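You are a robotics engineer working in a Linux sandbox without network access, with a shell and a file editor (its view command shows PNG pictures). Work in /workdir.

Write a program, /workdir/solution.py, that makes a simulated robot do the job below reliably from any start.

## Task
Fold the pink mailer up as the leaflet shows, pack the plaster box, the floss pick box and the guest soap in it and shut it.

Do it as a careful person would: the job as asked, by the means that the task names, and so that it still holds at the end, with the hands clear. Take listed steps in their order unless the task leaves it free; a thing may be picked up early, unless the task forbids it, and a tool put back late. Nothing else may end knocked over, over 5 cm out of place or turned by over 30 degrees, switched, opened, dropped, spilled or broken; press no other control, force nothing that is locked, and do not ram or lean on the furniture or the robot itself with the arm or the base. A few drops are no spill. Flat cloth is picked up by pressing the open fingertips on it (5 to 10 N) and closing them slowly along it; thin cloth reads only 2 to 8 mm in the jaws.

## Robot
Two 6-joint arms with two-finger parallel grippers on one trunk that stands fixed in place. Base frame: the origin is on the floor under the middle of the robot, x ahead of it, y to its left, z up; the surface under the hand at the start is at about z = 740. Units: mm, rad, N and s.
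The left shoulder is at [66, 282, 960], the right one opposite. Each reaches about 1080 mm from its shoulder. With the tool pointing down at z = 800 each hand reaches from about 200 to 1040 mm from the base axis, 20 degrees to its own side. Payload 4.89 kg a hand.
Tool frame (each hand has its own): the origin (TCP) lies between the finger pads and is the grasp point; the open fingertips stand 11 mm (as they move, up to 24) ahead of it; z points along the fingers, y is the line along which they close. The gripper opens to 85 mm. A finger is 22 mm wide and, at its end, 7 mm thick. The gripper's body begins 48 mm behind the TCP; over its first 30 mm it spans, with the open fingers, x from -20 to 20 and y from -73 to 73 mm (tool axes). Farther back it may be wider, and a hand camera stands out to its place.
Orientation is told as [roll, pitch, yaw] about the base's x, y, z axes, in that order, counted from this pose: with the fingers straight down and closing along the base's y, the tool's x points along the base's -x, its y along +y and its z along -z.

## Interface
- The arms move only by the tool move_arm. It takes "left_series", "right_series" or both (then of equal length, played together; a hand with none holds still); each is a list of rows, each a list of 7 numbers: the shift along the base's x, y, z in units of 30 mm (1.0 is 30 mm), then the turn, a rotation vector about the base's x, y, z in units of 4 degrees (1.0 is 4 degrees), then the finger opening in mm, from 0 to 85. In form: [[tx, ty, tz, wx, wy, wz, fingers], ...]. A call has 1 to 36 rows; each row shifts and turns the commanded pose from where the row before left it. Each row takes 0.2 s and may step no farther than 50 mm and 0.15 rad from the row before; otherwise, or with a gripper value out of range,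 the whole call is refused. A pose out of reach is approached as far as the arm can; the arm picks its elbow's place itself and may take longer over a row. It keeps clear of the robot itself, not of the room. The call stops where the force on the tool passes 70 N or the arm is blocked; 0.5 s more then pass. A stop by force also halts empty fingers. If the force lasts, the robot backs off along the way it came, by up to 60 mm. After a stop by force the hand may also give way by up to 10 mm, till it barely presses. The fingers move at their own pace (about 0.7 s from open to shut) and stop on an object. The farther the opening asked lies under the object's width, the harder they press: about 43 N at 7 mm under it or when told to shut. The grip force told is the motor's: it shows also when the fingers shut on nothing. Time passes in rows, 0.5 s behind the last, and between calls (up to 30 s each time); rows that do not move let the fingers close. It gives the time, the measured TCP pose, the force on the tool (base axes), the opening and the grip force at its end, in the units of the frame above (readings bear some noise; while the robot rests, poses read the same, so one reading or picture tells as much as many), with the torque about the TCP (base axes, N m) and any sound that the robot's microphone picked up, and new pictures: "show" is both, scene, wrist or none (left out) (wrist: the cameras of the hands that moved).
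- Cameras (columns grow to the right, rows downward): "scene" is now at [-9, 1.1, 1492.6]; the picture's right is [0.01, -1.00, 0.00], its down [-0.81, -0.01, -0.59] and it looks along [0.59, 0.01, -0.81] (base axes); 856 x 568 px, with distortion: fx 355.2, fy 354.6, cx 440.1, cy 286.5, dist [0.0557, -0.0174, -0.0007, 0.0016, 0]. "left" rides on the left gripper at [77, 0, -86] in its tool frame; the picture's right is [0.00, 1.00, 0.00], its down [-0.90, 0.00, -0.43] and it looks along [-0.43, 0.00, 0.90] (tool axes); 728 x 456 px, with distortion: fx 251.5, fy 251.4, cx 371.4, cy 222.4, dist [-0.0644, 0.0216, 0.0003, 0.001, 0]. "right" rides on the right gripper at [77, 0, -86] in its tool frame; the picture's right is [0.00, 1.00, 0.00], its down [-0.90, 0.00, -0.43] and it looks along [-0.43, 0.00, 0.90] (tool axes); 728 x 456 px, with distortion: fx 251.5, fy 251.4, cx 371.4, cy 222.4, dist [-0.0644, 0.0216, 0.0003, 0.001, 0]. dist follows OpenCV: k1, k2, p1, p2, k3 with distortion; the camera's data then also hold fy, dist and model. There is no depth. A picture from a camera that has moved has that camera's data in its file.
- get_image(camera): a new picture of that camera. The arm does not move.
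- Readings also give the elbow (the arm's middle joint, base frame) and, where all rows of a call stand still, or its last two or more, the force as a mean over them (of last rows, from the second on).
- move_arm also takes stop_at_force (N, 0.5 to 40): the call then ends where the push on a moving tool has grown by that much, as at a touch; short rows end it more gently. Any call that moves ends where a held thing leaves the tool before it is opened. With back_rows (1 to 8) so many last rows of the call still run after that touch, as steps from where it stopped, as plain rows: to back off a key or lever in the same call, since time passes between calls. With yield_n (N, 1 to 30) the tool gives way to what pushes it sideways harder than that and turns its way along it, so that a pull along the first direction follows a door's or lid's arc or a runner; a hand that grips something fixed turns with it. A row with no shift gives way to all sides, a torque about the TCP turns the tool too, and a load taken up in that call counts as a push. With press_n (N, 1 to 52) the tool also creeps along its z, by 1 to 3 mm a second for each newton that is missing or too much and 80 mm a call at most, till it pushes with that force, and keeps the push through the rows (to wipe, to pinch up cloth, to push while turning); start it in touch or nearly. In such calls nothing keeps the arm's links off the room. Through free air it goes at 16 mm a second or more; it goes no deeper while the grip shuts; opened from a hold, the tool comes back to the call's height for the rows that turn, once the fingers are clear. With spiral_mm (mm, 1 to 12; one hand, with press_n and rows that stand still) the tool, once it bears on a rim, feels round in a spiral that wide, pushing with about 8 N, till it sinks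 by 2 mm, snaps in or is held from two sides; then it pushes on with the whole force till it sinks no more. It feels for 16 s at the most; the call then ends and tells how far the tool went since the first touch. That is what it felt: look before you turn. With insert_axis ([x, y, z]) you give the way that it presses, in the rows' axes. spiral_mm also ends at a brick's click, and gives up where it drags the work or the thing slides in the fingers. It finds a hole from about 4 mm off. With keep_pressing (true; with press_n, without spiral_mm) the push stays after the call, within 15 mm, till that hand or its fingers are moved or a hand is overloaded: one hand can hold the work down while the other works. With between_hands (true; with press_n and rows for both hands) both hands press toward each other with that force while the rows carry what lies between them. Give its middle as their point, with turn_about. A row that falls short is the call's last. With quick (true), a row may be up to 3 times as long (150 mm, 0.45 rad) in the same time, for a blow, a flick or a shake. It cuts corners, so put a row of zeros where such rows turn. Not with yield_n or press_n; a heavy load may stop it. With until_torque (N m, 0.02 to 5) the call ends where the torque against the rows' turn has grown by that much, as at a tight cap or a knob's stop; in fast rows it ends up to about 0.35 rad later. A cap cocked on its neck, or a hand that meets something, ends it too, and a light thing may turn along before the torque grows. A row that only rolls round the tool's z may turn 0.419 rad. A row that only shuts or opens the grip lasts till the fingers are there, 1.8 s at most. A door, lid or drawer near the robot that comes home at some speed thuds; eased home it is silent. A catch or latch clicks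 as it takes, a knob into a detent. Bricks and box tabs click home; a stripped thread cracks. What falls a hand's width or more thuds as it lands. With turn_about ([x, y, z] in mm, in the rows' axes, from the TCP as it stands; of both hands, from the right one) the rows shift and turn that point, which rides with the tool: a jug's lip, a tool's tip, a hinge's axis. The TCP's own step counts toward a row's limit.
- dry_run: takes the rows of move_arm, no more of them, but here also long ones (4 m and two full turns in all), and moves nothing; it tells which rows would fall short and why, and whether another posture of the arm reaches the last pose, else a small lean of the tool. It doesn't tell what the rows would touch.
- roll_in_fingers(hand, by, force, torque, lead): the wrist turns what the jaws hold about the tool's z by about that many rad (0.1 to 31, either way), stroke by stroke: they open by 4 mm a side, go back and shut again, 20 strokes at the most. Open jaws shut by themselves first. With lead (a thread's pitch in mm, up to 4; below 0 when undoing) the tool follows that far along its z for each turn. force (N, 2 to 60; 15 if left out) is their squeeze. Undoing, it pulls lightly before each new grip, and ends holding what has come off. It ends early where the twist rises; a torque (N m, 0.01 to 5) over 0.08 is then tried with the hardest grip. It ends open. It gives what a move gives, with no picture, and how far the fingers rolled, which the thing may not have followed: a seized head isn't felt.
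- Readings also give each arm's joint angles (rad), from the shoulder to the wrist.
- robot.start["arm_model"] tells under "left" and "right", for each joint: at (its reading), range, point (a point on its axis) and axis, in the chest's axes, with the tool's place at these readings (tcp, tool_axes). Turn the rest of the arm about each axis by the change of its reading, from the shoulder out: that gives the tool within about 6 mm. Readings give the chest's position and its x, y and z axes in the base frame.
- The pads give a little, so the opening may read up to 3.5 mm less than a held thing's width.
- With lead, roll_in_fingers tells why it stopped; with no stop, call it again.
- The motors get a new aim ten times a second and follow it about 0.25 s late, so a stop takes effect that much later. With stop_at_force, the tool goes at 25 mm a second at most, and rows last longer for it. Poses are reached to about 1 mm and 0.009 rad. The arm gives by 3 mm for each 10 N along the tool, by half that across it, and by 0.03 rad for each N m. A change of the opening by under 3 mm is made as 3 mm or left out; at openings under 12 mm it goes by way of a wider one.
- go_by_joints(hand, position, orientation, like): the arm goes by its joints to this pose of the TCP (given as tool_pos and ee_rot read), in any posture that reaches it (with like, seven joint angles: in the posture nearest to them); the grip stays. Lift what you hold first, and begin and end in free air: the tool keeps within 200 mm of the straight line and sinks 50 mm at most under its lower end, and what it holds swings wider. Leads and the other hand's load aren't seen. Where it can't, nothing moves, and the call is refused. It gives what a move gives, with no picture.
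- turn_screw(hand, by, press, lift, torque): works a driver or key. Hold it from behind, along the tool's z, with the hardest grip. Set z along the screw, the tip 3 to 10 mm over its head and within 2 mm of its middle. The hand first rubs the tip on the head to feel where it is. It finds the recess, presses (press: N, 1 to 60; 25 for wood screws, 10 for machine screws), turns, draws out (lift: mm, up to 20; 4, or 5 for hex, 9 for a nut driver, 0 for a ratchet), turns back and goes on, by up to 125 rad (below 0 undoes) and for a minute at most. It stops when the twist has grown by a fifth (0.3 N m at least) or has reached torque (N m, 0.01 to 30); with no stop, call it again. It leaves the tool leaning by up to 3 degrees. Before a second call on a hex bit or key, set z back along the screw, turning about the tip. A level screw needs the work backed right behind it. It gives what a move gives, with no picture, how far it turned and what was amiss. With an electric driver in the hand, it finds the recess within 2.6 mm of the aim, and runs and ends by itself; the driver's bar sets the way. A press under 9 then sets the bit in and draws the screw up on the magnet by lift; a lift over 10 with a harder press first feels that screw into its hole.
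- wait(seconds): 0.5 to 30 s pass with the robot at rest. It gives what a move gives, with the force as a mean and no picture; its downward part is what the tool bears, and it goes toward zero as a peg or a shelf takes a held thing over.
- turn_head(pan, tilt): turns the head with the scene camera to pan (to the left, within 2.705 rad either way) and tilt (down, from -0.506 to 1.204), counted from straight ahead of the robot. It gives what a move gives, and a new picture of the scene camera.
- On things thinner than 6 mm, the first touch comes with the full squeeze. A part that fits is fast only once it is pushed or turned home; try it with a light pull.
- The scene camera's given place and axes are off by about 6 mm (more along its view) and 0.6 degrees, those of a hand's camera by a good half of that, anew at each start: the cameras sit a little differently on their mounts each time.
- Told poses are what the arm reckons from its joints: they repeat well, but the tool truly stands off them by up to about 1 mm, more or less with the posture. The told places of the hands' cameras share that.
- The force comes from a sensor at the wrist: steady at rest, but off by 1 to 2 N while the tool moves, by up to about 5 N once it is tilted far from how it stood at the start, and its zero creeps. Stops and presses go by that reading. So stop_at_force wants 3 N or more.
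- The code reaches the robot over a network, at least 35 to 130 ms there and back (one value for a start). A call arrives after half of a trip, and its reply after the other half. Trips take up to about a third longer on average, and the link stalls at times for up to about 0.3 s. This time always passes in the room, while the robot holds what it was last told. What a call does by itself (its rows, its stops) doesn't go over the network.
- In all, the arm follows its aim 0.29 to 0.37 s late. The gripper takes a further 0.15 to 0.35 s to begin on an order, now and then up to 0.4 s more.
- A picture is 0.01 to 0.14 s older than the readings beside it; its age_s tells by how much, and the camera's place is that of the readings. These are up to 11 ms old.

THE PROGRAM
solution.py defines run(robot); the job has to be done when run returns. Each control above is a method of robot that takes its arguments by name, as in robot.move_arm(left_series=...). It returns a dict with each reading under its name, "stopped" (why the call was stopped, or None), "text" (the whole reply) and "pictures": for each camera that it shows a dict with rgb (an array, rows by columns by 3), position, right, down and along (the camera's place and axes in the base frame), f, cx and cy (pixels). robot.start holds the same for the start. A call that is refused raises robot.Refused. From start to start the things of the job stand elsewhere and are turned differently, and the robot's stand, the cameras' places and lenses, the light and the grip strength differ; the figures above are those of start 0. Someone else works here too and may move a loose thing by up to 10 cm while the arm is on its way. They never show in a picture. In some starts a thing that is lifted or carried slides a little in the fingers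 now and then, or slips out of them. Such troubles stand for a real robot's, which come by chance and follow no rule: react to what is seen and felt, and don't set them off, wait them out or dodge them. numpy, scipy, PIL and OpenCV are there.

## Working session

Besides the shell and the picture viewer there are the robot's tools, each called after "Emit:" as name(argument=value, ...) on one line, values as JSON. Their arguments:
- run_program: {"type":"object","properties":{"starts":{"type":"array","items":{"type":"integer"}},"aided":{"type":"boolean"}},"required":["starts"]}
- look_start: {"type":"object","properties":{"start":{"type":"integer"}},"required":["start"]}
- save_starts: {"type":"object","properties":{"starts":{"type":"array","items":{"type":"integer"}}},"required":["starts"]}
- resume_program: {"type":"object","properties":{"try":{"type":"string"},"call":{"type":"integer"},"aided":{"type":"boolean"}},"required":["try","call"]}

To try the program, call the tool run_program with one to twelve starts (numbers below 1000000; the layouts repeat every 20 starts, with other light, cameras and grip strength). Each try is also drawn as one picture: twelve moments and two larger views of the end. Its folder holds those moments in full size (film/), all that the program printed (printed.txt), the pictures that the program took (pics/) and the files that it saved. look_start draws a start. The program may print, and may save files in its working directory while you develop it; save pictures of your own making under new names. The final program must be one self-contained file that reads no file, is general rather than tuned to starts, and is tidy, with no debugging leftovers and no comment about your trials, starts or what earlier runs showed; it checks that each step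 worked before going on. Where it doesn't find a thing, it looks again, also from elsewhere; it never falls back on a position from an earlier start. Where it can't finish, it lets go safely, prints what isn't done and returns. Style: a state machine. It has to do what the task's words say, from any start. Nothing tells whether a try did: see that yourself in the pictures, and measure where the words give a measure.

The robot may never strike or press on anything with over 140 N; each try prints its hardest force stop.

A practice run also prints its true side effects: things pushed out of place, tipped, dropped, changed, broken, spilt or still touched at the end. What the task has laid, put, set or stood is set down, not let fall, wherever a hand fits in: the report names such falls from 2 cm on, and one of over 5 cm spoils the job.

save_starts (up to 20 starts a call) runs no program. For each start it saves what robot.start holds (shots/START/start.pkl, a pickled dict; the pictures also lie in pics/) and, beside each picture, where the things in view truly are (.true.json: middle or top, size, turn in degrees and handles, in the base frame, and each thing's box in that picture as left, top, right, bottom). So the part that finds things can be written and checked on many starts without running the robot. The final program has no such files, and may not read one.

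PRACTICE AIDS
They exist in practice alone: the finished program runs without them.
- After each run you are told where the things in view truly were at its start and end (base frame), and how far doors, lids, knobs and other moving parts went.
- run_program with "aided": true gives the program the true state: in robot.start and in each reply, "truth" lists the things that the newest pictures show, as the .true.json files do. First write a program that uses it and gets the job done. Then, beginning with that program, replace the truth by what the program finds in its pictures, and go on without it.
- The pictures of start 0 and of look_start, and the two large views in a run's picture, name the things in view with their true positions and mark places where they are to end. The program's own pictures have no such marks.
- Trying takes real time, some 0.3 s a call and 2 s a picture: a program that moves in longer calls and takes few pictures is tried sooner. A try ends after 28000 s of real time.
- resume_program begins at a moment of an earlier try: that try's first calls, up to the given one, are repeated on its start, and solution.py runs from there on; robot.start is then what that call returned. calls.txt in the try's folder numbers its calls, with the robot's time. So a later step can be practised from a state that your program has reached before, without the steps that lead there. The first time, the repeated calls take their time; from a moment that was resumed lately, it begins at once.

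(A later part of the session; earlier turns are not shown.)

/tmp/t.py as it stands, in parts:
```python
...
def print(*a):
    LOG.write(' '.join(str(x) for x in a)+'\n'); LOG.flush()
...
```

```bash
cd /workdir; sed -n 290,346p src/h_job.py; cat src/g_ways.py
```

```text
    # -------- the ears and the side walls

    def hold_for_side(self, hand):
        """The other hand holds the mailer down while this one works on its side."""
        self.make_room('fold', slack=20)
        self.hold('front' if hand == LEFT else 'left wall')
        self.release(hand)

    def fold_ear(self, hand, end):
        side, name, outward = SIDE[hand], f'{hand} {end} ear', 1 if end == 'back' else -1

        def behind(angle, radius=42):
            lean = np.interp(angle, [60, 110], [57, 53]) if end == 'back' else 53
            axes = turn(Z, side * outward * np.interp(angle, [70, 150], [0, 15])) @ attitude(90 * side, 0, lean * side)
            along, normal = vec(-outward * sin(angle), side * cos(angle), 0), vec(outward * cos(angle), side * sin(angle), 0)
            crease = vec(63.5 * outward, 95 * side, 20)
            return Place(crease + radius * along + normal * (MID_CARD + half_finger(axes, normal)), axes)

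        self.hold_for_side(hand)
        start = np.clip(self.mailer[name] - 14 - 6 * self.attempt, -55, -32)
        self.go(hand, beside_ears(hand), shifted(behind(start, 46), 0, 52 * side, 14), behind(start, 46),
                *map(behind, np.linspace(start + 16, 162, 13)), STAY, STAY, STAY)
        self.withdraw(hand, behind(135), behind(100), shifted(behind(100), 0, 85 * side, 20), beside_ears(hand))
        self.look({'back': self.mailer['back'], name: 85})
        return self.mailer[name] >= 45

    def square_back(self):
        """Folding its ear pushes the back out; the side wall only rolls over the ear if it is upright."""
        axes = attitude(90, 48, 22)

        def behind(angle):
            return behind_panel(vec(61.5, 70, MID_CARD), X, 56, axes, angle, 0, step=10)

        if self.mailer['back'] < 87:
            self.hold_for_side(LEFT)
            way = [beside_ears(LEFT), Place(vec(100, 215, 60), attitude(90, 25, 45)), Place(vec(125, 155, 62), axes),
                   Place(vec(110, 75, 57), axes), behind(76)]
            self.go(LEFT, *way, behind(94 + 8 * self.attempt), STAY, STAY)
            self.withdraw(LEFT, *way[::-1])
            self.look({'back': 90})
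        return self.mailer['back'] >= 85

    def lift_lining(self, hand):
        side, name = SIDE[hand], hand + ' lining'
        if self.mailer[name] < 11:
            self.hold_for_side(hand)
            carried = self.lift(hand, vec(0, 178.5 * side, 0), side * Y, 79.5, min(11 + 2 * self.attempt, 17), 56)
            self.look({name: 18 if carried else 0})
        return self.mailer[name] >= 11

    def roll_wall(self, hand):
        """Swing a side wall up by its lining, roll the lining over the ears and pinch the two together."""
        side = SIDE[hand]
        ridge = vec(-18, 95.5 * side, 78.5)

        def behind(angle):
            axes = attitude(0, 0, side * np.interp(angle, [9, 69], [35, 0]))


# ---------------------------------------------------------------- places for the fingers

# A Place is a pose in the mailer's frame, told by the fingertips (see Mailer.pose).
Place = namedtuple('Place', 'tip axes opening offset step', defaults=(0, 0, 48))
Hold = namedtuple('Hold', 'hand force way leeway', defaults=(14,))
FINGER_WIDTH, FINGER_THICKNESS = 22, 7
MID_CARD = CARD / 2
ARM_AXIS, WRIST_LENGTH, LEAST_REACH = {LEFT: vec(60, 420), RIGHT: vec(60, -420)}, 242, 283


def within_reach(hand, tip, attitudes):
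    """The first of these attitudes that keeps the wrist far enough from the arm's first axis."""
    for axes in attitudes:
        if np.linalg.norm((tip - WRIST_LENGTH * axes[:, 2])[:2] - ARM_AXIS[hand]) > LEAST_REACH:
            break
    return axes


def rest(hand):
    side = SIDE[hand]
    return Place(vec(20, 220 * side, 170), attitude(0, 0, 30 * side))


def beside_ears(hand):
    side = SIDE[hand]
    return Place(vec(0, 225 * side, 50), attitude(90 * side, 0, 55 * side))


def beside_lid(hand):
    side = SIDE[hand]
    return Place(vec(45, 215 * side, 230), attitude(90 * side, 0, 35 * side), 60)


def shifted(place, *shift):
    return place._replace(tip=place.tip + shift, step=48)


def half_finger(axes, way):
    """How far the shut fingers reach from their middle in this direction."""
    return FINGER_WIDTH / 2 * abs(axes[:, 0] @ way) + FINGER_THICKNESS * abs(axes[:, 1] @ way)


def behind_panel(hinge, out, length, axes, angle, depth, opening=0, step=48):
    """A finger bears on the outside of a panel that stands at this angle, depth short of its end."""
    along, normal = out * cos(angle) + Z * sin(angle), out * sin(angle) - Z * cos(angle)
    up_tool = -axes[:, 2]
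    tip = hinge + MID_CARD * normal + (length * along - depth * up_tool if up_tool @ normal < 0
                                       else (length - depth) * along)
    flat, edge = axes[:, 1] @ out, axes[:, 0] @ out
    if abs(flat) > abs(edge):
        return Place(tip, axes, opening, -np.sign(flat) * (opening / 2 + FINGER_THICKNESS), step)
    return Place(tip + np.sign(edge) * axes[:, 0] * FINGER_WIDTH / 2, axes, opening, 0, step)


def round_crease(crease, inward, normal, axes, radius, angle, half_thickness, least, wide):
    """One finger folds a panel round its crease, while the other backs the panel that bears it."""
    along = -radius * cos(angle) - half_thickness * sin(angle)
    across = radius * sin(angle) - half_thickness * cos(angle) - FINGER_THICKNESS * np.clip((100 - angle) / 20, 0, 1)
    opening = max(across + half_thickness, least) + np.interp(angle, [105, 125], [12, 0])
    opening = float(np.clip(max(opening, wide) if angle < 90 else opening, 0, 85))
    tip = crease + inward * (along - FINGER_WIDTH / 2 * abs(axes[:, 0] @ inward)) + normal * across
    return Place(tip, axes, opening, np.sign(axes[:, 1] @ normal) * opening / 2)


def forward(angle):
    """The direction that is tipped from upright towards the front by this angle."""
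    return vec(-sin(angle), 0, cos(angle))


def outside(angle):
    """The outer normal of the lid or the flap when it runs along forward(angle)."""
    return vec(cos(angle), 0, sin(angle))


LID_CREASE, LID_LENGTH, FLAP_LENGTH = vec(61.5, 0, 78.5), 119.5, 71


def over_flap(angle, opening=14, higher=0):
    """The right hand has the flap's free edge between its fingers, with the lid upright."""
    lean = np.interp(angle, [30, 100], [0, 25])
    edge = LID_CREASE + (0, -30, LID_LENGTH) + FLAP_LENGTH * forward(angle) + MID_CARD * outside(angle)
    depth = (14 if angle - lean < 90 else 21) / np.tan(np.radians(angle - lean))
    return Place(edge + 5 * outside(lean) - forward(lean) * (depth - higher), attitude(-90, -lean), opening, 0, 25)


def astride_lid(lid, flap, radius=47, higher=0):
    """The left hand has one finger behind the lid and the other on the outside of the flap."""
    lean = np.interp(lid, [0, 55], [0, 20])
    axes, jaws, crease = attitude(90, -lean), outside(lean), LID_CREASE + 15 * Y
    on_flap = crease + LID_LENGTH * forward(lid) + radius * forward(lid + flap) + MID_CARD * outside(lid + flap)
    opening = (crease + MID_CARD * outside(lid) - on_flap) @ outside(lid) / (jaws @ outside(lid))
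    on_flap = on_flap + jaws * FINGER_THICKNESS * max(90 - lid - flap + lean, 0) / 30
    opening = float(min(opening + np.interp(flap, [85, 105], [10, 0]), 85))
    return Place(on_flap + jaws * opening / 2 + forward(lean) * higher, axes, opening, 0, 20)


def off_flap(astride):
    """The hand opens so that its rear finger never gives way to the lid, and the flap springs free."""
    return [Place(astride.tip - outside(20) * (3 + (opening - astride.opening) / 2), astride.axes, opening)
            for opening in np.linspace(astride.opening, 85, 5)]


def on_lid(lid):
    """The open left hand bears on the lid with its rear finger."""
    spot = LID_CREASE + 15 * Y + np.interp(lid, [63, 85], [76, 100]) * forward(lid) + MID_CARD * outside(lid)
    return Place(spot - 42.5 * outside(20), attitude(90, -20), 85, 0, 12)


def holds():
    """The ways to hold the mailer down. Each begins in the open, and the hand presses at its end."""
    def on_card(force, u, v, axes, *first):
        low = half_finger(axes, Z) + CARD
        return Hold(RIGHT, force, [Place(vec(*tip), axes) for tip in (*first, (u, v, low + 15), (u, v, low + 3))])

    on_front = Place(vec(-61.5, -60, 45), attitude(90))
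    table = {
        'floor': on_card(52, 30, -45, attitude(0, 0, -30), (10, -150, 130), (30, -45, 60)),
        'flat wall': on_card(38, 0, -160, attitude(0, 0, -42), (0, -170, 120)),
        'front': Hold(RIGHT, 28, [
            Place(vec(-20, -200, 120), attitude(20, 0, -30), 50), Place(vec(-75, -160, 130), attitude(60, 0, -10), 50),
            Place(vec(-66, -60, 120), attitude(90), 50), Place(vec(-65, -60, 45), attitude(90), 50),
            on_front._replace(opening=20), *[on_front] * 4])}
    for hand, side in SIDE.items():
        on_wall = Place(vec(-18, 95.5 * side, 17.5), attitude())
        table[hand + ' wall'] = Hold(hand, 25, [
            Place(vec(-30, 190 * side, 150), attitude(0, 0, 15 * side), 45), Place(vec(-25, 100 * side, 120), attitude(), 45),
            on_wall._replace(opening=45), *[on_wall] * 4])
        axes = attitude(-90 * side, 0, 20 * side)
        on_ridge = Place(vec(-18, 100 * side, 80) + 3.5 * axes[:, 0], axes, 56)
        table[hand + ' ridge'] = Hold(hand, 32, [
            Place(vec(-30, 220 * side, 150), attitude(0, 0, 30 * side), 56), shifted(on_ridge, 0, 45 * side, 50),
            shifted(on_ridge, 0, 0, 18), shifted(on_ridge, 0, 0, 5)], 6)
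    return table


HOLDS = holds()
```

```bash
cd /workdir; cat src/a_head.py src/b_model.py src/e_arms.py src/f_track.py
```

```text
"""Fold a roll-end mailer, pack three goods in it and shut it.

The program is a state machine (see STATES at the end). Most places are given in the mailer's
frame: the origin lies on the table under the middle of its floor, u points to the lid, v to the
left and w up. Lengths are in mm and angles in degrees.
"""
import re
from collections import Counter, namedtuple

import cv2
import numpy as np
from scipy.spatial.transform import Rotation

X, Y, Z = np.eye(3)
LEFT, RIGHT = 'left', 'right'
HANDS = (LEFT, RIGHT)
SIDE = {LEFT: 1, RIGHT: -1}
DOWN = np.diag([-1.0, 1.0, -1.0])
TABLE_GUESS = 740.0


class Trouble(Exception):
    """The job cannot be finished."""


class Stalled(Exception):
    """A move ran into something."""


# ---------------------------------------------------------------- geometry

def vec(*values):
    return np.array(values, float)


def sin(angle):
    return np.sin(np.radians(angle))


def cos(angle):
    return np.cos(np.radians(angle))


def turn(axis, angle):
    """The rotation matrix of a turn about an axis."""
    x, y, z = np.asarray(axis, float) / np.linalg.norm(axis)
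    cross = np.array([[0, -z, y], [z, 0, -x], [-y, x, 0]])
    return np.eye(3) + sin(angle) * cross + (1 - cos(angle)) * cross @ cross


def wrapped(angle, period=360):
    return (angle + period / 2) % period - period / 2


def attitude(yaw=0, lean_u=0, lean_v=0):
    """Tool axes: fingers down, turned by yaw, then the wrist leant over towards +u and +v."""
    axes = turn(Z, yaw) @ DOWN
    lean = np.hypot(lean_u, lean_v)
    return axes if lean < 1e-6 else turn([-lean_v, lean_u, 0], lean) @ axes


def tip_ahead(opening):
    """How far the fingertips stand ahead of the TCP."""
    return np.sqrt(57.5 ** 2 - (opening / 2 - 5.5) ** 2) - 33


# ---------------------------------------------------------------- the mailer

CARD, TABS = 3.0, 2


def mirrored(half, signs=(1, -1)):
    return half + [(signs[0] * u, signs[1] * v) for u, v in half[::-1]]


def mailer_panels():
    """name: (parent, point on the crease, axis of the crease, outline in the flat blank)."""
    panels = {
        'floor': (None, None, None, mirrored([(-61.5, 98.5), (61.5, 98.5)])),
        'front': ('floor', (-61.5, 0), (0, 1),
                  mirrored([(-128, 0), (-131, 8), (-139, 11), (-139, 95), (-61.5, 95)])),
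        'back': ('floor', (61.5, 0), (0, -1), mirrored([(61.5, 95), (138.5, 95)])),
        'lid': ('back', (138.5, 0), (0, -1), mirrored([(138.5, 87), (258, 87)])),
        'flap': ('lid', (258, 0), (0, -1),
                 mirrored([(258, 83), (307, 83), (318, 79.5), (325.5, 72), (329, 61)]))}
    ear = [(63.5, 95), (63.5, 148), (67.5, 152), (120, 152), (134, 127), (136.5, 95)]
    wing = [(140, 87), (145, 110), (158, 127), (175, 144), (190, 155), (227, 155), (251, 87)]
    wall = mirrored([(62.5, 98.5), (62.5, 175.5)], (-1, 1))
    ridge = mirrored([(58.5, 175.5), (58.5, 181.5)], (-1, 1))
    lining = mirrored([(58.5, 181.5), (55, 256.5), (44, 256.5), (43, 259), (22, 259), (21, 256.5)], (-1, 1))
    for hand, side in SIDE.items():
        for name, parent, crease, outline in (
                ('back ear', 'back', 95, ear),
                ('front ear', 'front', 95, [(-u, v) for u, v in ear]),
                ('wing', 'lid', 87, wing),
                ('wall', 'floor', 98.5, wall),
                ('ridge', hand + ' wall', 175.5, ridge),
                ('lining', hand + ' ridge', 181.5, lining)):
            panels[hand + ' ' + name] = (parent, (0, side * crease), (side, 0),
                                         [(u, side * v) for u, v in outline])
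    return panels


def rim_points(outline, pitch=4.0):
    """Points all round an outline, with the way along it and the way out of it at each."""
    corners = np.array(outline, float)
    points, ways = [], []
    for a, b in zip(corners, np.roll(corners, -1, 0)):
        length = np.linalg.norm(b - a)
        if length > 0.1:
            count = max(1, round(length / pitch))
            points += [a + (b - a) * (i + 0.5) / count for i in range(count)]
            ways += [(b - a) / length] * count
    points, ways = np.pad(points, ((0, 0), (0, 1))), np.pad(ways, ((0, 0), (0, 1)))
    sense = np.sign(np.cross(points, ways)[:, 2].sum())
    return points + Z * CARD / 2, ways, sense * np.cross(ways, Z)


PANELS = mailer_panels()
RIMS = {name: rim_points(panel[3]) for name, panel in PANELS.items()}


def panel_frames(state):
    """For each panel the turn and shift that take it from the flat blank to the base frame.

    A state holds the place of the floor (x, y, z, yaw) and the angles of the creases.
    """
    frames = {'floor': (turn(Z, state['yaw']), vec(state['x'], state['y'], state['z']))}
    for name, (parent, point, axis, _) in PANELS.items():
        if parent:
            axes, shift = frames[parent]
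            fold, point = turn([*axis, 0], state[name]), vec(*point, CARD / 2)
            frames[name] = (axes @ fold, shift + axes @ (point - fold @ point))
    return frames


def flat_state(x, y, z, yaw):
    return {'x': x, 'y': y, 'z': z, 'yaw': yaw, **{name: 0.0 for name in PANELS if name != 'floor'}}



# ---------------------------------------------------------------- the arms

# What is None stays as it was; step is the longest row on the way there.
Pose = namedtuple('Pose', 'position axes opening step', defaults=(None, None, None, 48.0))
STAY = Pose()


class Arms:
    """Takes the hands through poses and keeps the latest readings."""

    def __init__(self, robot):
        self.robot, self.reading = robot, robot.start
        self.aim = {hand: self.measured(hand) for hand in HANDS}
        self.trail = {hand: [] for hand in HANDS}
        self.pressing, self.clicks = {}, 0

    def call(self, control, **arguments):
        reply = getattr(self.robot, control)(**arguments)
        self.reading = {**self.reading, **reply}
        self.clicks += sum(line.count('click') for line in reply.get('text', '').splitlines() if line.startswith('heard'))
        return reply

    def measured(self, hand):
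        axes = Rotation.from_euler('xyz', self.reading[hand + '_ee_rot']).as_matrix() @ DOWN
        return Pose(vec(*self.reading[hand + '_tool_pos']), axes, float(np.clip(self.reading[hand + '_opening'], 0, 85)))

    def tip(self, hand):
        pose = self.measured(hand)
        return pose.position + pose.axes[:, 2] * tip_ahead(pose.opening)

    def force(self, hand):
        return vec(*self.reading[hand + '_force'])

    def sync(self, hand):
        self.aim[hand] = self.measured(hand)._replace(opening=self.aim[hand].opening)

    def stations(self, hand, way):
        """The way cut up into one pose for each row."""
        last, stations = self.aim[hand], []
        for pose in way:
            pose = Pose(*(old if new is None else new for old, new in zip(last, pose)))
            shift, spin = pose.position - last.position, Rotation.from_matrix(pose.axes @ last.axes.T).as_rotvec()
            count = int(np.ceil(max(1, np.linalg.norm(shift) / pose.step, np.linalg.norm(spin) / 0.148)))
            stations += [Pose(last.position + shift * share, Rotation.from_rotvec(spin * share).as_matrix() @ last.axes,
                              pose.opening) for share in np.arange(1, count + 1) / count]
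            last = pose
        return stations

    def row(self, hand, station):
        last, self.aim[hand] = self.aim[hand], station
        spin = Rotation.from_matrix(station.axes @ last.axes.T).as_rotvec(degrees=True)
        return [float(value) for value in (*(station.position - last.position) / 30, *spin / 4, station.opening)]

    def move(self, ways, restarts=1, **options):
        """Take each hand along its way. It gives 'touch' or 'lost' if that ended the move."""
        plans = {hand: self.stations(hand, way) for hand, way in ways.items()}
        length = max(map(len, plans.values()))
        for hand, plan in plans.items():
            plan += plan[-1:] * (length - len(plan))
            self.pressing.pop(hand, None)
        for first in range(0, length, 36):
            series = {hand + '_series': [self.row(hand, station) for station in plan[first:first + 36]]
                      for hand, plan in plans.items()}
            why = self.call('move_arm', **series, **options)['stopped'] or ''
            stop = re.search(r'row (\d+)', why)
            reached = first + (int(stop[1]) - 1 if stop else 0 if why else 36)
            for hand, plan in plans.items():
                self.trail[hand] += plan[first:reached]
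                if why or 'press_n' in options:
                    self.aim[hand] = self.aim[hand]._replace(position=self.measured(hand).position)
            if 'as was asked' in why:
                return 'touch'
            if why:
                return self.go_on(plans, reached, 'held thing' in why, restarts, options)
        return None

    def go_on(self, plans, reached, lost, restarts, options):
        """Take up a move that was cut short, because something left the fingers or by force."""
        for hand in plans:
            self.sync(hand)
        if lost and not restarts:
            return 'lost'
        if not lost:
            for hand, force in list(self.pressing.items()):
                self.sync(hand)
                self.press(hand, force)
            if not restarts:
                raise Stalled(*plans)
            reached, restarts = max(reached - 2, 0), restarts - 1
        ways = {hand: plan[reached:] for hand, plan in plans.items()}
        return self.move(ways, restarts, **options)

    def press(self, hand, force, rows=3):
        """Press down, and keep the push up until that hand is moved again."""
        stop = self.move({hand: [STAY] * rows}, 0, press_n=force, insert_axis=[0, 0, -1], keep_pressing=True)
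        if not stop:
            self.pressing[hand] = force
        return stop

    def back_out(self, hands):
        """Go back the way that these hands came since they were last in the open."""
        self.move({hand: [pose._replace(position=pose.position + 2 * Z) for pose in self.trail[hand][::-1]] + [STAY]
                   for hand in hands}, 2)
        for hand in hands:
            self.trail[hand] = []
            self.sync(hand)


# ---------------------------------------------------------------- keeping track of the mailer

CAMERAS = ('scene', LEFT, RIGHT)
SWING = {'front': (0, 110), 'back': (0, 110), 'lid': (-10, 95), 'flap': (0, 115), 'ear': (-60, 100),
         'wing': (-10, 110), 'wall': (0, 90), 'ridge': (0, 95), 'lining': (0, 125)}


def scan_crease(pictures, state, name):
    """The angle of a crease that suits the pictures best; the present one where they don't tell."""
    low, high = SWING[name.split()[-1]]

    def cost(angle):
        frames = panel_frames({**state, name: angle})
        return sum(picture.misfit(frames) for picture in pictures) + 12 * min(abs(angle - state[name]), 30)

    coarse = min((state[name], *range(low, high + 1, 7)), key=cost)
    return min(coarse + vec(0, -4, -2, 2, 4), key=cost)


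class Mailer:
    """What is known of the mailer's place and shape, and tool poses in its frame."""

    def __init__(self, arms):
        self.arms, self.state = arms, flat_state(550, 100, TABLE_GUESS, 0)
        self.mount = {camera: np.zeros(6) for camera in CAMERAS}
        self.loose = set()

    def __getitem__(self, name):
        return self.state[name]

    def axes(self):
        return turn(Z, self['yaw'])

    def point(self, local):
        return vec(self['x'], self['y'], self['z']) + self.axes() @ local

    def local(self, point):
        return (point - self.point(np.zeros(3))) @ self.axes()

    def rim(self, *names):
        """The points round these panels, in the mailer's frame."""
        frames = panel_frames(self.state)
        return self.local(np.concatenate([RIMS[name][0] @ frames[name][0].T + frames[name][1] for name in names]))

    def pose(self, tip, axes, opening=0, offset=0, step=48):
        """The pose that has the fingertips' middle at tip, or a point offset from it along the jaws."""
        return Pose(self.point(tip - axes @ vec(0, offset, tip_ahead(opening))), self.axes() @ axes, opening, step)

    def picture(self, camera, centre=None):
        data = self.arms.call('get_image', camera=camera)['pictures'][camera]
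        return Picture(camera, data, self.mount).learn_table(self.point(np.zeros(3)) if centre is None else centre)

    def fasten(self, angles):
        """These creases can no longer move."""
        self.state.update(angles)
        self.loose -= set(angles)

    def explain(self, pictures, state, unsure):
        """The best state near this one, and the outline's votes for and against it."""
        for name in unsure:
            state = {**state, name: scan_crease(pictures, state, name)}
        doubt = {'x': 6, 'y': 6, 'yaw': 2, **{name: 6 if name in unsure else 2 for name in PANELS if name in self.loose}}
        state = fit_mailer(pictures, state, doubt)[0]
        return state, *sum(picture.votes(panel_frames(state)) for picture in pictures)

    def look(self, expected=()):
        """Bring the state up to date. The creases with an expected angle may have any other too."""
        expected = dict(expected)
        self.state.update(expected)
        self.loose |= set(expected)
        pictures = [self.picture(camera) for camera in CAMERAS]
        state, right, wrong = self.explain(pictures, self.state, expected)
        unsure = [name for name in PANELS if name in expected or name in self.loose & {'back', 'lid', 'flap'}]
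        for share, reach, pitch, yaws in ((0.12, 0, 1, [0]), (0.12, 18, 3, range(-8, 9, 2)), (0.22, 136, 8, range(-32, 33, 4))):
            if right > 60 and wrong < share * right:
                break
            other = self.explain(pictures, search_mailer(pictures, self.state, reach, pitch, yaws)[0], unsure)
            other = self.explain(pictures, other[0], unsure)
            if other[1] - other[2] > 1.1 * (right - wrong) + 5:
                state, right, wrong = other
        self.state = state
        return right > 60 and wrong < 0.3 * right
```

```bash
cd /workdir; cat dev/mont.py; tail -60 runs/023_start31/log.txt | cut -c1-260; python3 dev/mont.py /tmp/m.png 2 1 0 runs/023_start31/pics/152_scene.png runs/023_start31/pics/153_left.png runs/023_start31/pics/159_scene.png runs/023_start31/pics/160_left.png
```

```text
import sys
from PIL import Image, ImageDraw
# usage: mont.py out cols scale rot files...
out,cols,sc,rot=sys.argv[1],int(sys.argv[2]),float(sys.argv[3]),int(sys.argv[4])
ims=[]
for f in sys.argv[5:]:
    im=Image.open(f).convert('RGB')
    if rot: im=im.rotate(rot,expand=True)
    im=im.resize((int(im.width*sc),int(im.height*sc)),Image.LANCZOS)
    ImageDraw.Draw(im).text((3,3),f.split('/')[-1],fill=(255,255,0))
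    ims.append(im)
w=max(i.width for i in ims);h=max(i.height for i in ims)
W=Image.new('RGB',(w*cols,h*((len(ims)+cols-1)//cols)))
for k,im in enumerate(ims): W.paste(im,((k%cols)*w,(k//cols)*h))
W.save(out)
find the blank t=0
measure the blank t=0
  #14 M388,196,-19.3 849/36 0.3s  
  #14 scene plast (([ 367.5, -168.5]), 56)
  #14 scene floss (([ 439.5, -210. ]), 59)
  #14 scene guest (([ 510., -252.]), 63)
  z 740.9 {'scene': array([ 1.2,  6.6,  3.6, -0.4,  0.6, -0.1]), 'left': array([-0.3, -4.5, -7.5,  0.2, -0.1, -0. ]), 'right': array([ 3.2,  1.5,  9.7, -0. , -0.2, -0.1])}
lift the flap t=16
  #18 M394,259,-5.6 880/44 0.2s  
  #22 M391,264,-1.1 860/51 0.2s  
  #29 M391,265,-1.0 814/42 0.2s  
  #39 M392,265,-0.9 flap=26 810/33 0.4s  
lift the front if it lies handy t=48
raise the back t=48
  #46 M392,264,-0.9 951/37 0.2s  
  #51 M392,264,-1.0 back=51 flap=29 893/75 0.5s  
lift the front t=67
  #58 M392,264,-0.8 732/81 0.3s  
  #62 M477,248,2.7 690/104 689/105 686/104 686/104 686/104 2.9s  
  #69 M478,248,2.7 811/65 0.3s  
  #82 M482,250,2.5 front=19 776/76 0.5s  
fold the back up t=108
  #89 M481,249,2.3 856/110 856/108 856/109 856/107 856/108 3.1s  
  #96 M481,249,2.4 back=90 lbea=-20 rbea=-22 1009/64 0.9s  
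fold the front up t=139
  #102 M481,249,2.4 front=85 lfea=-12 rfea=-10 899/61 0.9s  
fold the left back ear in t=157
  #109 M481,247,2.4 front=91 723/52 0.5s  
  #114 M481,248,2.5 back=80 lbea=79 731/52 0.7s  
square the back t=174
  #119 M481,248,2.6 back=90 717/37 0.4s  
fold the left front ear in t=183
  #124 M483,247,1.4 back=88 lfea=84 724/30 0.6s  
lift the left lining t=190
  #134 M483,248,1.5 lli=14 741/20 0.4s  
roll the left wall t=208
  #140 M485,244,1.6 lwa=74 lli=31 631/205 630/207 616/215 632/211 630/215 632/212 641/217 6.8s UNSEEN 
  #144 M484,245,1.6 front=92 back=82 lid=2 flap=27 lbea=15 lfea=25 lwa=74 lli=31 rbea=-20 rfea=-8 655/179 655/179 682/176 655/179 682/176 655/179 682/176 12.3s  
  FAILED
lift the left lining t=236
roll the left wall (again 1) t=236
end t=253
```

View /tmp/m.png

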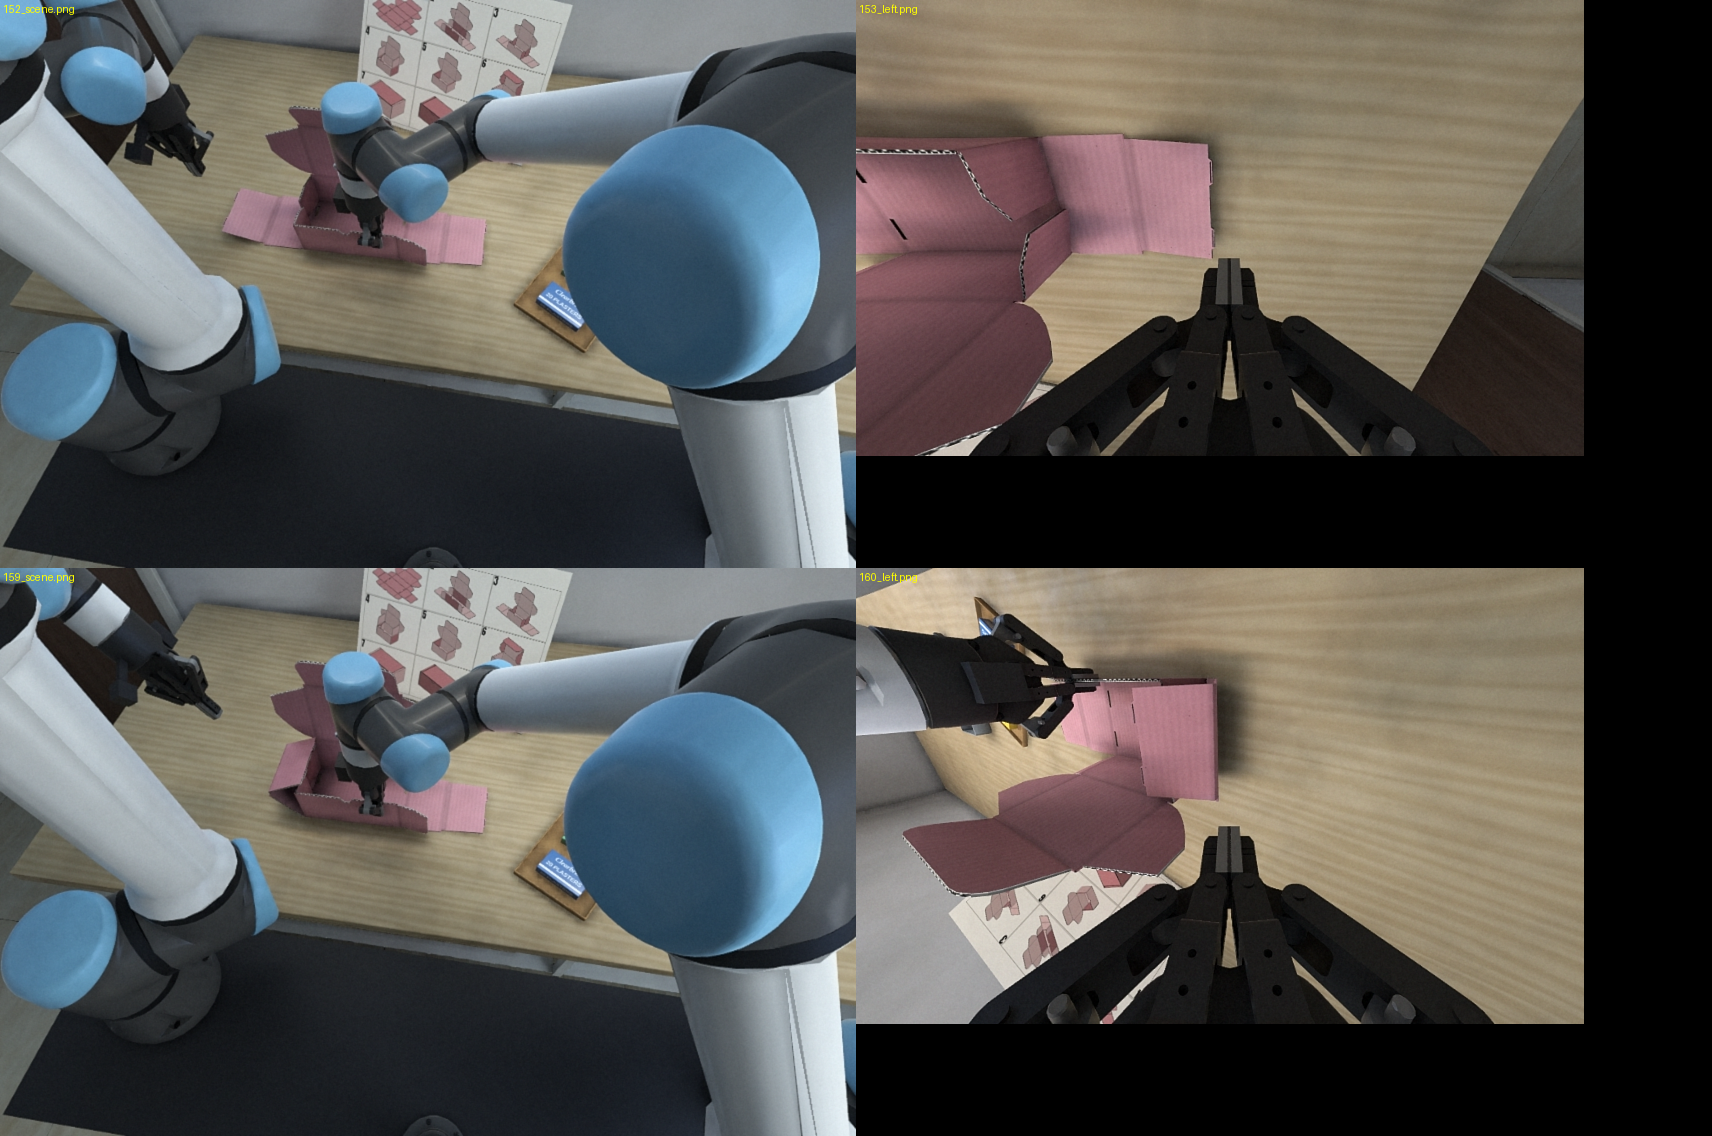

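```bash
cd /workdir; sed -n 128,146p runs/023_start31/calls.txt | cut -c1-400; grep -n -E "^ *#?1(3[3-9]|4[0-5])\b" runs/023_start31/verbose.txt | cut -c1-300 | head -40; ls runs/023_start31/film; cat dev/hook.py
```

```text
128 201.5 s move_arm
129 202.7 s move_arm
130 206.4 s move_arm
131 208.2 s move_arm
132 208.2 s get_image
133 208.3 s get_image
134 208.4 s get_image
135 213.2 s move_arm
136 223.0 s move_arm
137 227.9 s move_arm
138 227.9 s get_image
139 228.0 s get_image
140 228.1 s get_image
141 235.9 s move_arm
142 235.9 s get_image
143 236.0 s get_image
144 236.1 s get_image
145 250.6 s move_arm
146 253.4 s move_arm
106:  #134 M483,248,1.5 lli=14 741/20 0.4s  
108:    135 t=213 m19  l[-18.2 138.4 118.9] e[-0.1  0.9 -0.4] F[-0.7  1.2  1.5] o49.5/0  
109:    136 t=223 m22  l[-15.7  96.9  30.4] e[ 2.2  1.6 10.9] F[-2.2  3.6 33.5] o42.9/13  
110:    137 t=228 m11  l[ 19.7 220.9 169.5] e[-0.2  0.9 -0.5] F[-1.4 -1.4  0.9] o0.0/34  
111:  #140 M485,244,1.6 lwa=74 lli=31 631/205 630/207 616/215 632/211 630/215 632/212 641/217 6.8s UNSEEN 
112:    141 t=236 m2  l[-20.5 260.6 239.9] e[-0.5  0.5 -0. ] F[-1.1 -1.1  1.6] o0.0/34  
113:  #144 M484,245,1.6 front=92 back=82 lid=2 flap=27 lbea=15 lfea=25 lwa=74 lli=31 rbea=-20 rfea=-8 655/179 655/179 682/176 655/179 682/176 655/179 682/176 12.3s  
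117:    145 t=251 m5  r[-63.5 -57.2 109.5] e[ -0.7  -0.6 -17.5] F[0.7 0.1 0. ] o50.4/0  
00_0s.png
01_19s.png
02_35s.png
03_54s.png
04_74s.png
05_86s.png
06_108s.png
07_134s.png
08_157s.png
09_183s.png
10_223s.png
11_253s.png


# ================================================================ development hook
import os, pickle, time, traceback
np.set_printoptions(precision=1, suppress=True, linewidth=220)
_LOG, _VERB = open('log.txt', 'w'), open('verbose.txt', 'w')
_D = dict(n=0, truth={}, fresh={}, looks=[], spots=[], job=None, pics=[], t=0)
_NAME = {'back wall': 'back', 'front wall': 'front', 'lid': 'lid', 'tuck flap': 'flap'}
for _h in HANDS:
    for _a, _b in {'back ear': 'back ear', 'front ear': 'front ear', 'lid wing': 'wing', 'outer wall': 'wall', 'wall top': 'ridge', 'inner wall': 'lining'}.items():
        _NAME[_h + ' ' + _a] = _h + ' ' + _b
_short = lambda k: ''.join(w[0] for w in k.split()[:-1]) + k.split()[-1][:2] if ' ' in k else k
def _log(*a, verbose=False):
    s = ' '.join(str(x) for x in a) + '\n'
    for f in (_VERB,) if verbose else (_LOG, _VERB):
        f.write(s); f.flush()
def _note(r):
    for t in r.get('truth', []) or []:
        n = t['name'].replace('pink mailer ', '')
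        new = {_NAME[n]: t['now']} if n in _NAME and 'now' in t else {}
        if n == 'pink mailer': new = dict(x=t['centre'][0], y=t['centre'][1], yaw=wrapped(t['yaw'] + 90), tilt=t['tilt'])
        if n in GOODS: new = {n: (t['centre'], t['yaw'], t['tilt'])}
        _D['truth'].update(new); _D['fresh'].update(new)
_call = Arms.call
def _call2(self, control, **k):
    _D['n'] += 1
    r = _call(self, control, **k); _D['t'] = self.reading['clock']
    if control == 'get_image':
        _note(r); _D['pics'].append((_D['n'], k['camera']))
    elif _D['job']:
        m = _D['job'].mailer; hands = [h for h in HANDS if h + '_series' in k] or HANDS
        extra = [l for l in r['text'].split('\n')[1:] if l and not l.startswith(('left', 'right', 'chest', 'head', 'stop', 'clock'))]
        why = r['stopped'] or ''
        off = max(np.linalg.norm(self.measured(h).position - self.aim[h].position) for h in hands)
        odd = bool(extra) or (why and 'as was asked' not in why) or (off > 30 and not why and 'press_n' not in k and control == 'move_arm')
        _log('    %d t=%.0f' % (_D['n'], r['clock']), control[0] + str(len(k.get(hands[0] + '_series', ''))), ','.join(x[:5] for x in k if 'series' not in x),
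             ' | '.join('%s%s e%s F%s o%.1f/%.0f' % (h[0], m.local(self.tip(h)), (self.measured(h).position - self.aim[h].position) @ m.axes(), self.force(h) @ m.axes(), r[h + '_opening'], r[h + '_finger_force']) for h in hands),
             why[8:100].replace('the force on the tool ', '').split(';')[0].split('(the')[0], str(extra)[:250] if extra else '', verbose=not odd)
    return r
Arms.call = _call2
_explain = Mailer.explain
def _explain2(self, *a):
    out = _explain(self, *a); _D['votes'].append('%d/%d' % out[1:]); return out
Mailer.explain = _explain2
_look = Mailer.look
def _look2(self, expected=()):
    prior = dict(state=dict(self.state), loose=set(self.loose), mount={k: v.copy() for k, v in self.mount.items()}, expected=dict(expected))
    _D.update(fresh={}, votes=[], pics=[]); t0 = time.process_time()
    ok = _look(self, expected); T, s = _D['fresh'], self.state
    _D['looks'].append(dict(prior, pics=_D['pics'], result=dict(s), fresh=dict(T), truth=dict(_D['truth']), name=_D['state']))
    pickle.dump(dict(looks=_D['looks'], spots=_D['spots']), open('looks.pkl', 'wb'))
    out = '  #%d M%.0f,%.0f,%.1f' % (_D['n'], s['x'], s['y'], s['yaw']); fix = []
    if 'x' in T:
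        e = vec(s['x'] - T['x'], s['y'] - T['y'], wrapped(s['yaw'] - T['yaw'])); out += ' e%s' % e + (' tilt%s' % T['tilt'] if T['tilt'] else '')
        if np.hypot(*e[:2]) > 4.5 or abs(e[2]) > 2: s.update(x=T['x'], y=T['y'], yaw=T['yaw']); fix.append('pose')
    for k in PANELS:
        if k != 'floor' and (k in prior['expected'] or (k in T and abs(s[k] - T[k]) > 5)):
            out += ' %s=%.0f' % (_short(k), s[k]) + ('(%.0f)' % T[k] if k in T else '')
            if k in T and abs(s[k] - T[k]) > (5 if k == 'back' else 14) and k in self.loose: s[k] = T[k]; fix.append(_short(k))
    _log(out, ' '.join(_D['votes']), '%.1fs' % (time.process_time() - t0), '' if ok else 'UNSEEN', 'FIX ' + ','.join(fix) if fix else '')
    return ok or bool(_D['truth'])
Mailer.look = _look2
_spot = Job.spot
def _spot2(self, picture, name, guess=None):
    out = _spot(self, picture, name, guess); T = _D['truth'].get(name)
    _D['spots'].append(dict(pic=_D['pics'][-1:] if picture is not self.overview else [(0, 'scene')], name=name, guess=guess, out=out, truth=T, z=self.mailer['z'], mount={k: v.copy() for k, v in self.mailer.mount.items()}))
    line = '  #%d %s %s %s' % (_D['n'], picture.camera, name[:5], (out[0][:2], round(out[1])) if out else None)
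    if T:
        e = vec(*(out[0][:2] - T[0][:2]), wrapped(out[1] - T[1], 180)) if out else None; line += ' e%s' % e
        if picture.camera != 'scene' and guess and (e is None or np.hypot(*e[:2]) > 6 or abs(e[2]) > 6):
            out = (vec(*T[0][:2], self.mailer['z'] + 4), T[1]); line += ' FIX %s' % (T,)
    _log(line.replace('array', '')); return out
Job.spot = _spot2
_shows = Job.shows_in_box
def _shows2(self, name):
    _D['fresh'] = {}; out = _shows(self, name); T = _D['fresh'].get(name)
    if T:
        p = self.mailer.local(vec(*T[0])); inside = abs(p[0]) < 60 and abs(p[1]) < 90
        _log('  #%d in box' % _D['n'], out, p, wrapped(T[1] - self.mailer['yaw'], 180).round(), 'tilt', T[2], '' if inside == out else 'FIX'); return inside
    _log('  #%d in box' % _D['n'], out); return out
Job.shows_in_box = _shows2
_enter = enter
def enter(job, name):
    _D['job'], _D['state'] = job, name
    _log('%s%s t=%.0f' % (name, ' (again %d)' % job.attempt if job.attempt else '', _D['t']))
    ok = _enter(job, name)
    if name == 'measure the blank': _log('  z %.1f' % job.mailer['z'], job.mailer.mount)
    if not ok: _log('  FAILED')
    if _D['t'] > _LIMIT: raise Trouble('time')
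    return ok
_LIMIT = 900
_run = run
def run(robot):
    _note(robot.start)
    try: _run(robot)
    except Exception: _log(traceback.format_exc())
    _log('end t=%.0f' % _D['t'])
```

```bash
cd /workdir; python3 - <<'E'
from PIL import Image
d='runs/023_start31/'
ims=[Image.open(d+'pics/159_scene.png').crop((230,60,430,260)).resize((700,700),Image.LANCZOS),
Image.open(d+'pics/160_left.png').crop((190,70,420,300)).resize((700,700),Image.LANCZOS),
Image.open(d+'pics/161_right.png').convert('RGB').resize((700,438),Image.LANCZOS)]
f=Image.open(d+'film/10_223s.png'); print(f.size)
W=Image.new('RGB',(1400,1400))
W.paste(ims[0],(0,0));W.paste(ims[1],(700,0));W.paste(ims[2],(0,700));W.paste(f.convert('RGB').resize((700,int(700*f.height/f.width))),(700,700))
W.save('/tmp/m.png')
E
grep -h -A3 "^roll the left wall" runs/023_start*/verbose.txt | grep -E "m22|m2[0-9]" | cut -c1-140; echo; grep -h -A3 "^roll the right wall" runs/023_start*/verbose.txt | grep -E "m22|m2[0-9]" | cut -c1-140
```

```text
(640, 400)
    130 t=216 m22  l[-18.6  94.7  17.2] e[-0.6 -0.8 -0. ] F[ 0.5 -3.4  2.4] o9.2/22  
    136 t=223 m22  l[-15.7  96.9  30.4] e[ 2.2  1.6 10.9] F[-2.2  3.6 33.5] o42.9/13  
    136 t=222 m22  l[-17.   93.5  19.7] e[ 0.9 -2.   2.5] F[ 0.3 -6.5  7. ] o9.2/26  
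    110 t=193 m22  l[-18.1  92.6  20.4] e[-0.4 -2.9  3.2] F[  0.2 -10.2   9. ] o9.2/22  
    147 t=252 m22  l[-17.4  93.7  18.2] e[ 0.5 -1.8  0.9] F[-0.5 -7.9  6.4] o9.2/43  
    129 t=216 m22  l[-18.8  94.3  16.4] e[-0.8 -1.2 -0.9] F[-0.  -5.8  1.2] o9.2/23  
    110 t=205 m22  l[-17.8  94.4  21.3] e[ 0.  -1.1  4.1] F[-1.7 -6.8 14.1] o9.2/32  
    107 t=196 m22  l[-17.2  93.9  20.1] e[ 0.9 -1.6  2.8] F[-1.  -4.1 10.4] o9.3/35  
    136 t=230 m22  l[-17.1  93.3  20.2] e[ 0.7 -2.1  3. ] F[ 0.3 -9.3  8.7] o9.2/21  
    124 t=215 m22  l[-16.6  93.8  19.6] e[ 1.4 -1.6  2.4] F[-2.5 -4.9 13.3] o9.3/26  
    129 t=231 m22  l[-17.4  94.5  18.2] e[ 0.7 -1.   1. ] F[ 1.6 -1.  -0.8] o9.2/25 in row 19 (left hand): the held thing left the tool 
    105 t=195 m22  l[-17.5  94.6  16.5] e[ 0.4 -0.9 -0.8] F[ 0.1 -5.4  0.8] o9.2/22  

    167 t=281 m22  r[-18.5 -90.5  23.1] e[-0.5  5.3  5.8] F[-0.3 -6.7 -0.5] o16.7/6 in row 18 (right hand): the held thing left the tool 
    173 t=289 m22  r[-17.8 -93.3  21.7] e[0.  2.1 4.5] F[-1.4  7.5  9.1] o9.2/27  
    146 t=258 m22  r[-17.4 -94.2  17.3] e[0.5 1.3 0.1] F[0.1 4.3 2.2] o9.2/22  
    185 t=318 m22  r[-17.8 -95.   20.3] e[0.1 0.5 3. ] F[-2.   3.9  7.8] o9.2/43  
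    167 t=285 m22  r[-17.5 -93.4  19. ] e[0.6 1.9 1.7] F[-0.1  7.1  5.2] o9.2/23  
    147 t=276 m22  r[-16.8 -93.4  22.4] e[1.2 2.  5.2] F[-1.6  3.4 11.7] o9.2/22  
    144 t=266 m22  r[-17.1 -94.5  24.5] e[0.9 1.  7.2] F[-1.8 -0.7 18.6] o9.3/24  
    172 t=298 m22  r[-17.5 -94.8  20.9] e[0.4 0.6 3.7] F[-1.7 -1.3 10.5] o9.2/20  
    161 t=282 m22  r[-16.7 -94.5  19.9] e[1.1 0.9 2.7] F[-0.1  3.3  7.8] o9.3/26  
    168 t=303 m22  r[-17.7 -94.7  22.1] e[0.3 0.7 4.9] F[-0.2 -2.1 11.3] o9.2/23  
    142 t=265 m22  r[-17.2 -93.9  18.3] e[0.7 1.5 1. ] F[0.7 6.4 1.9] o9.2/22  
```

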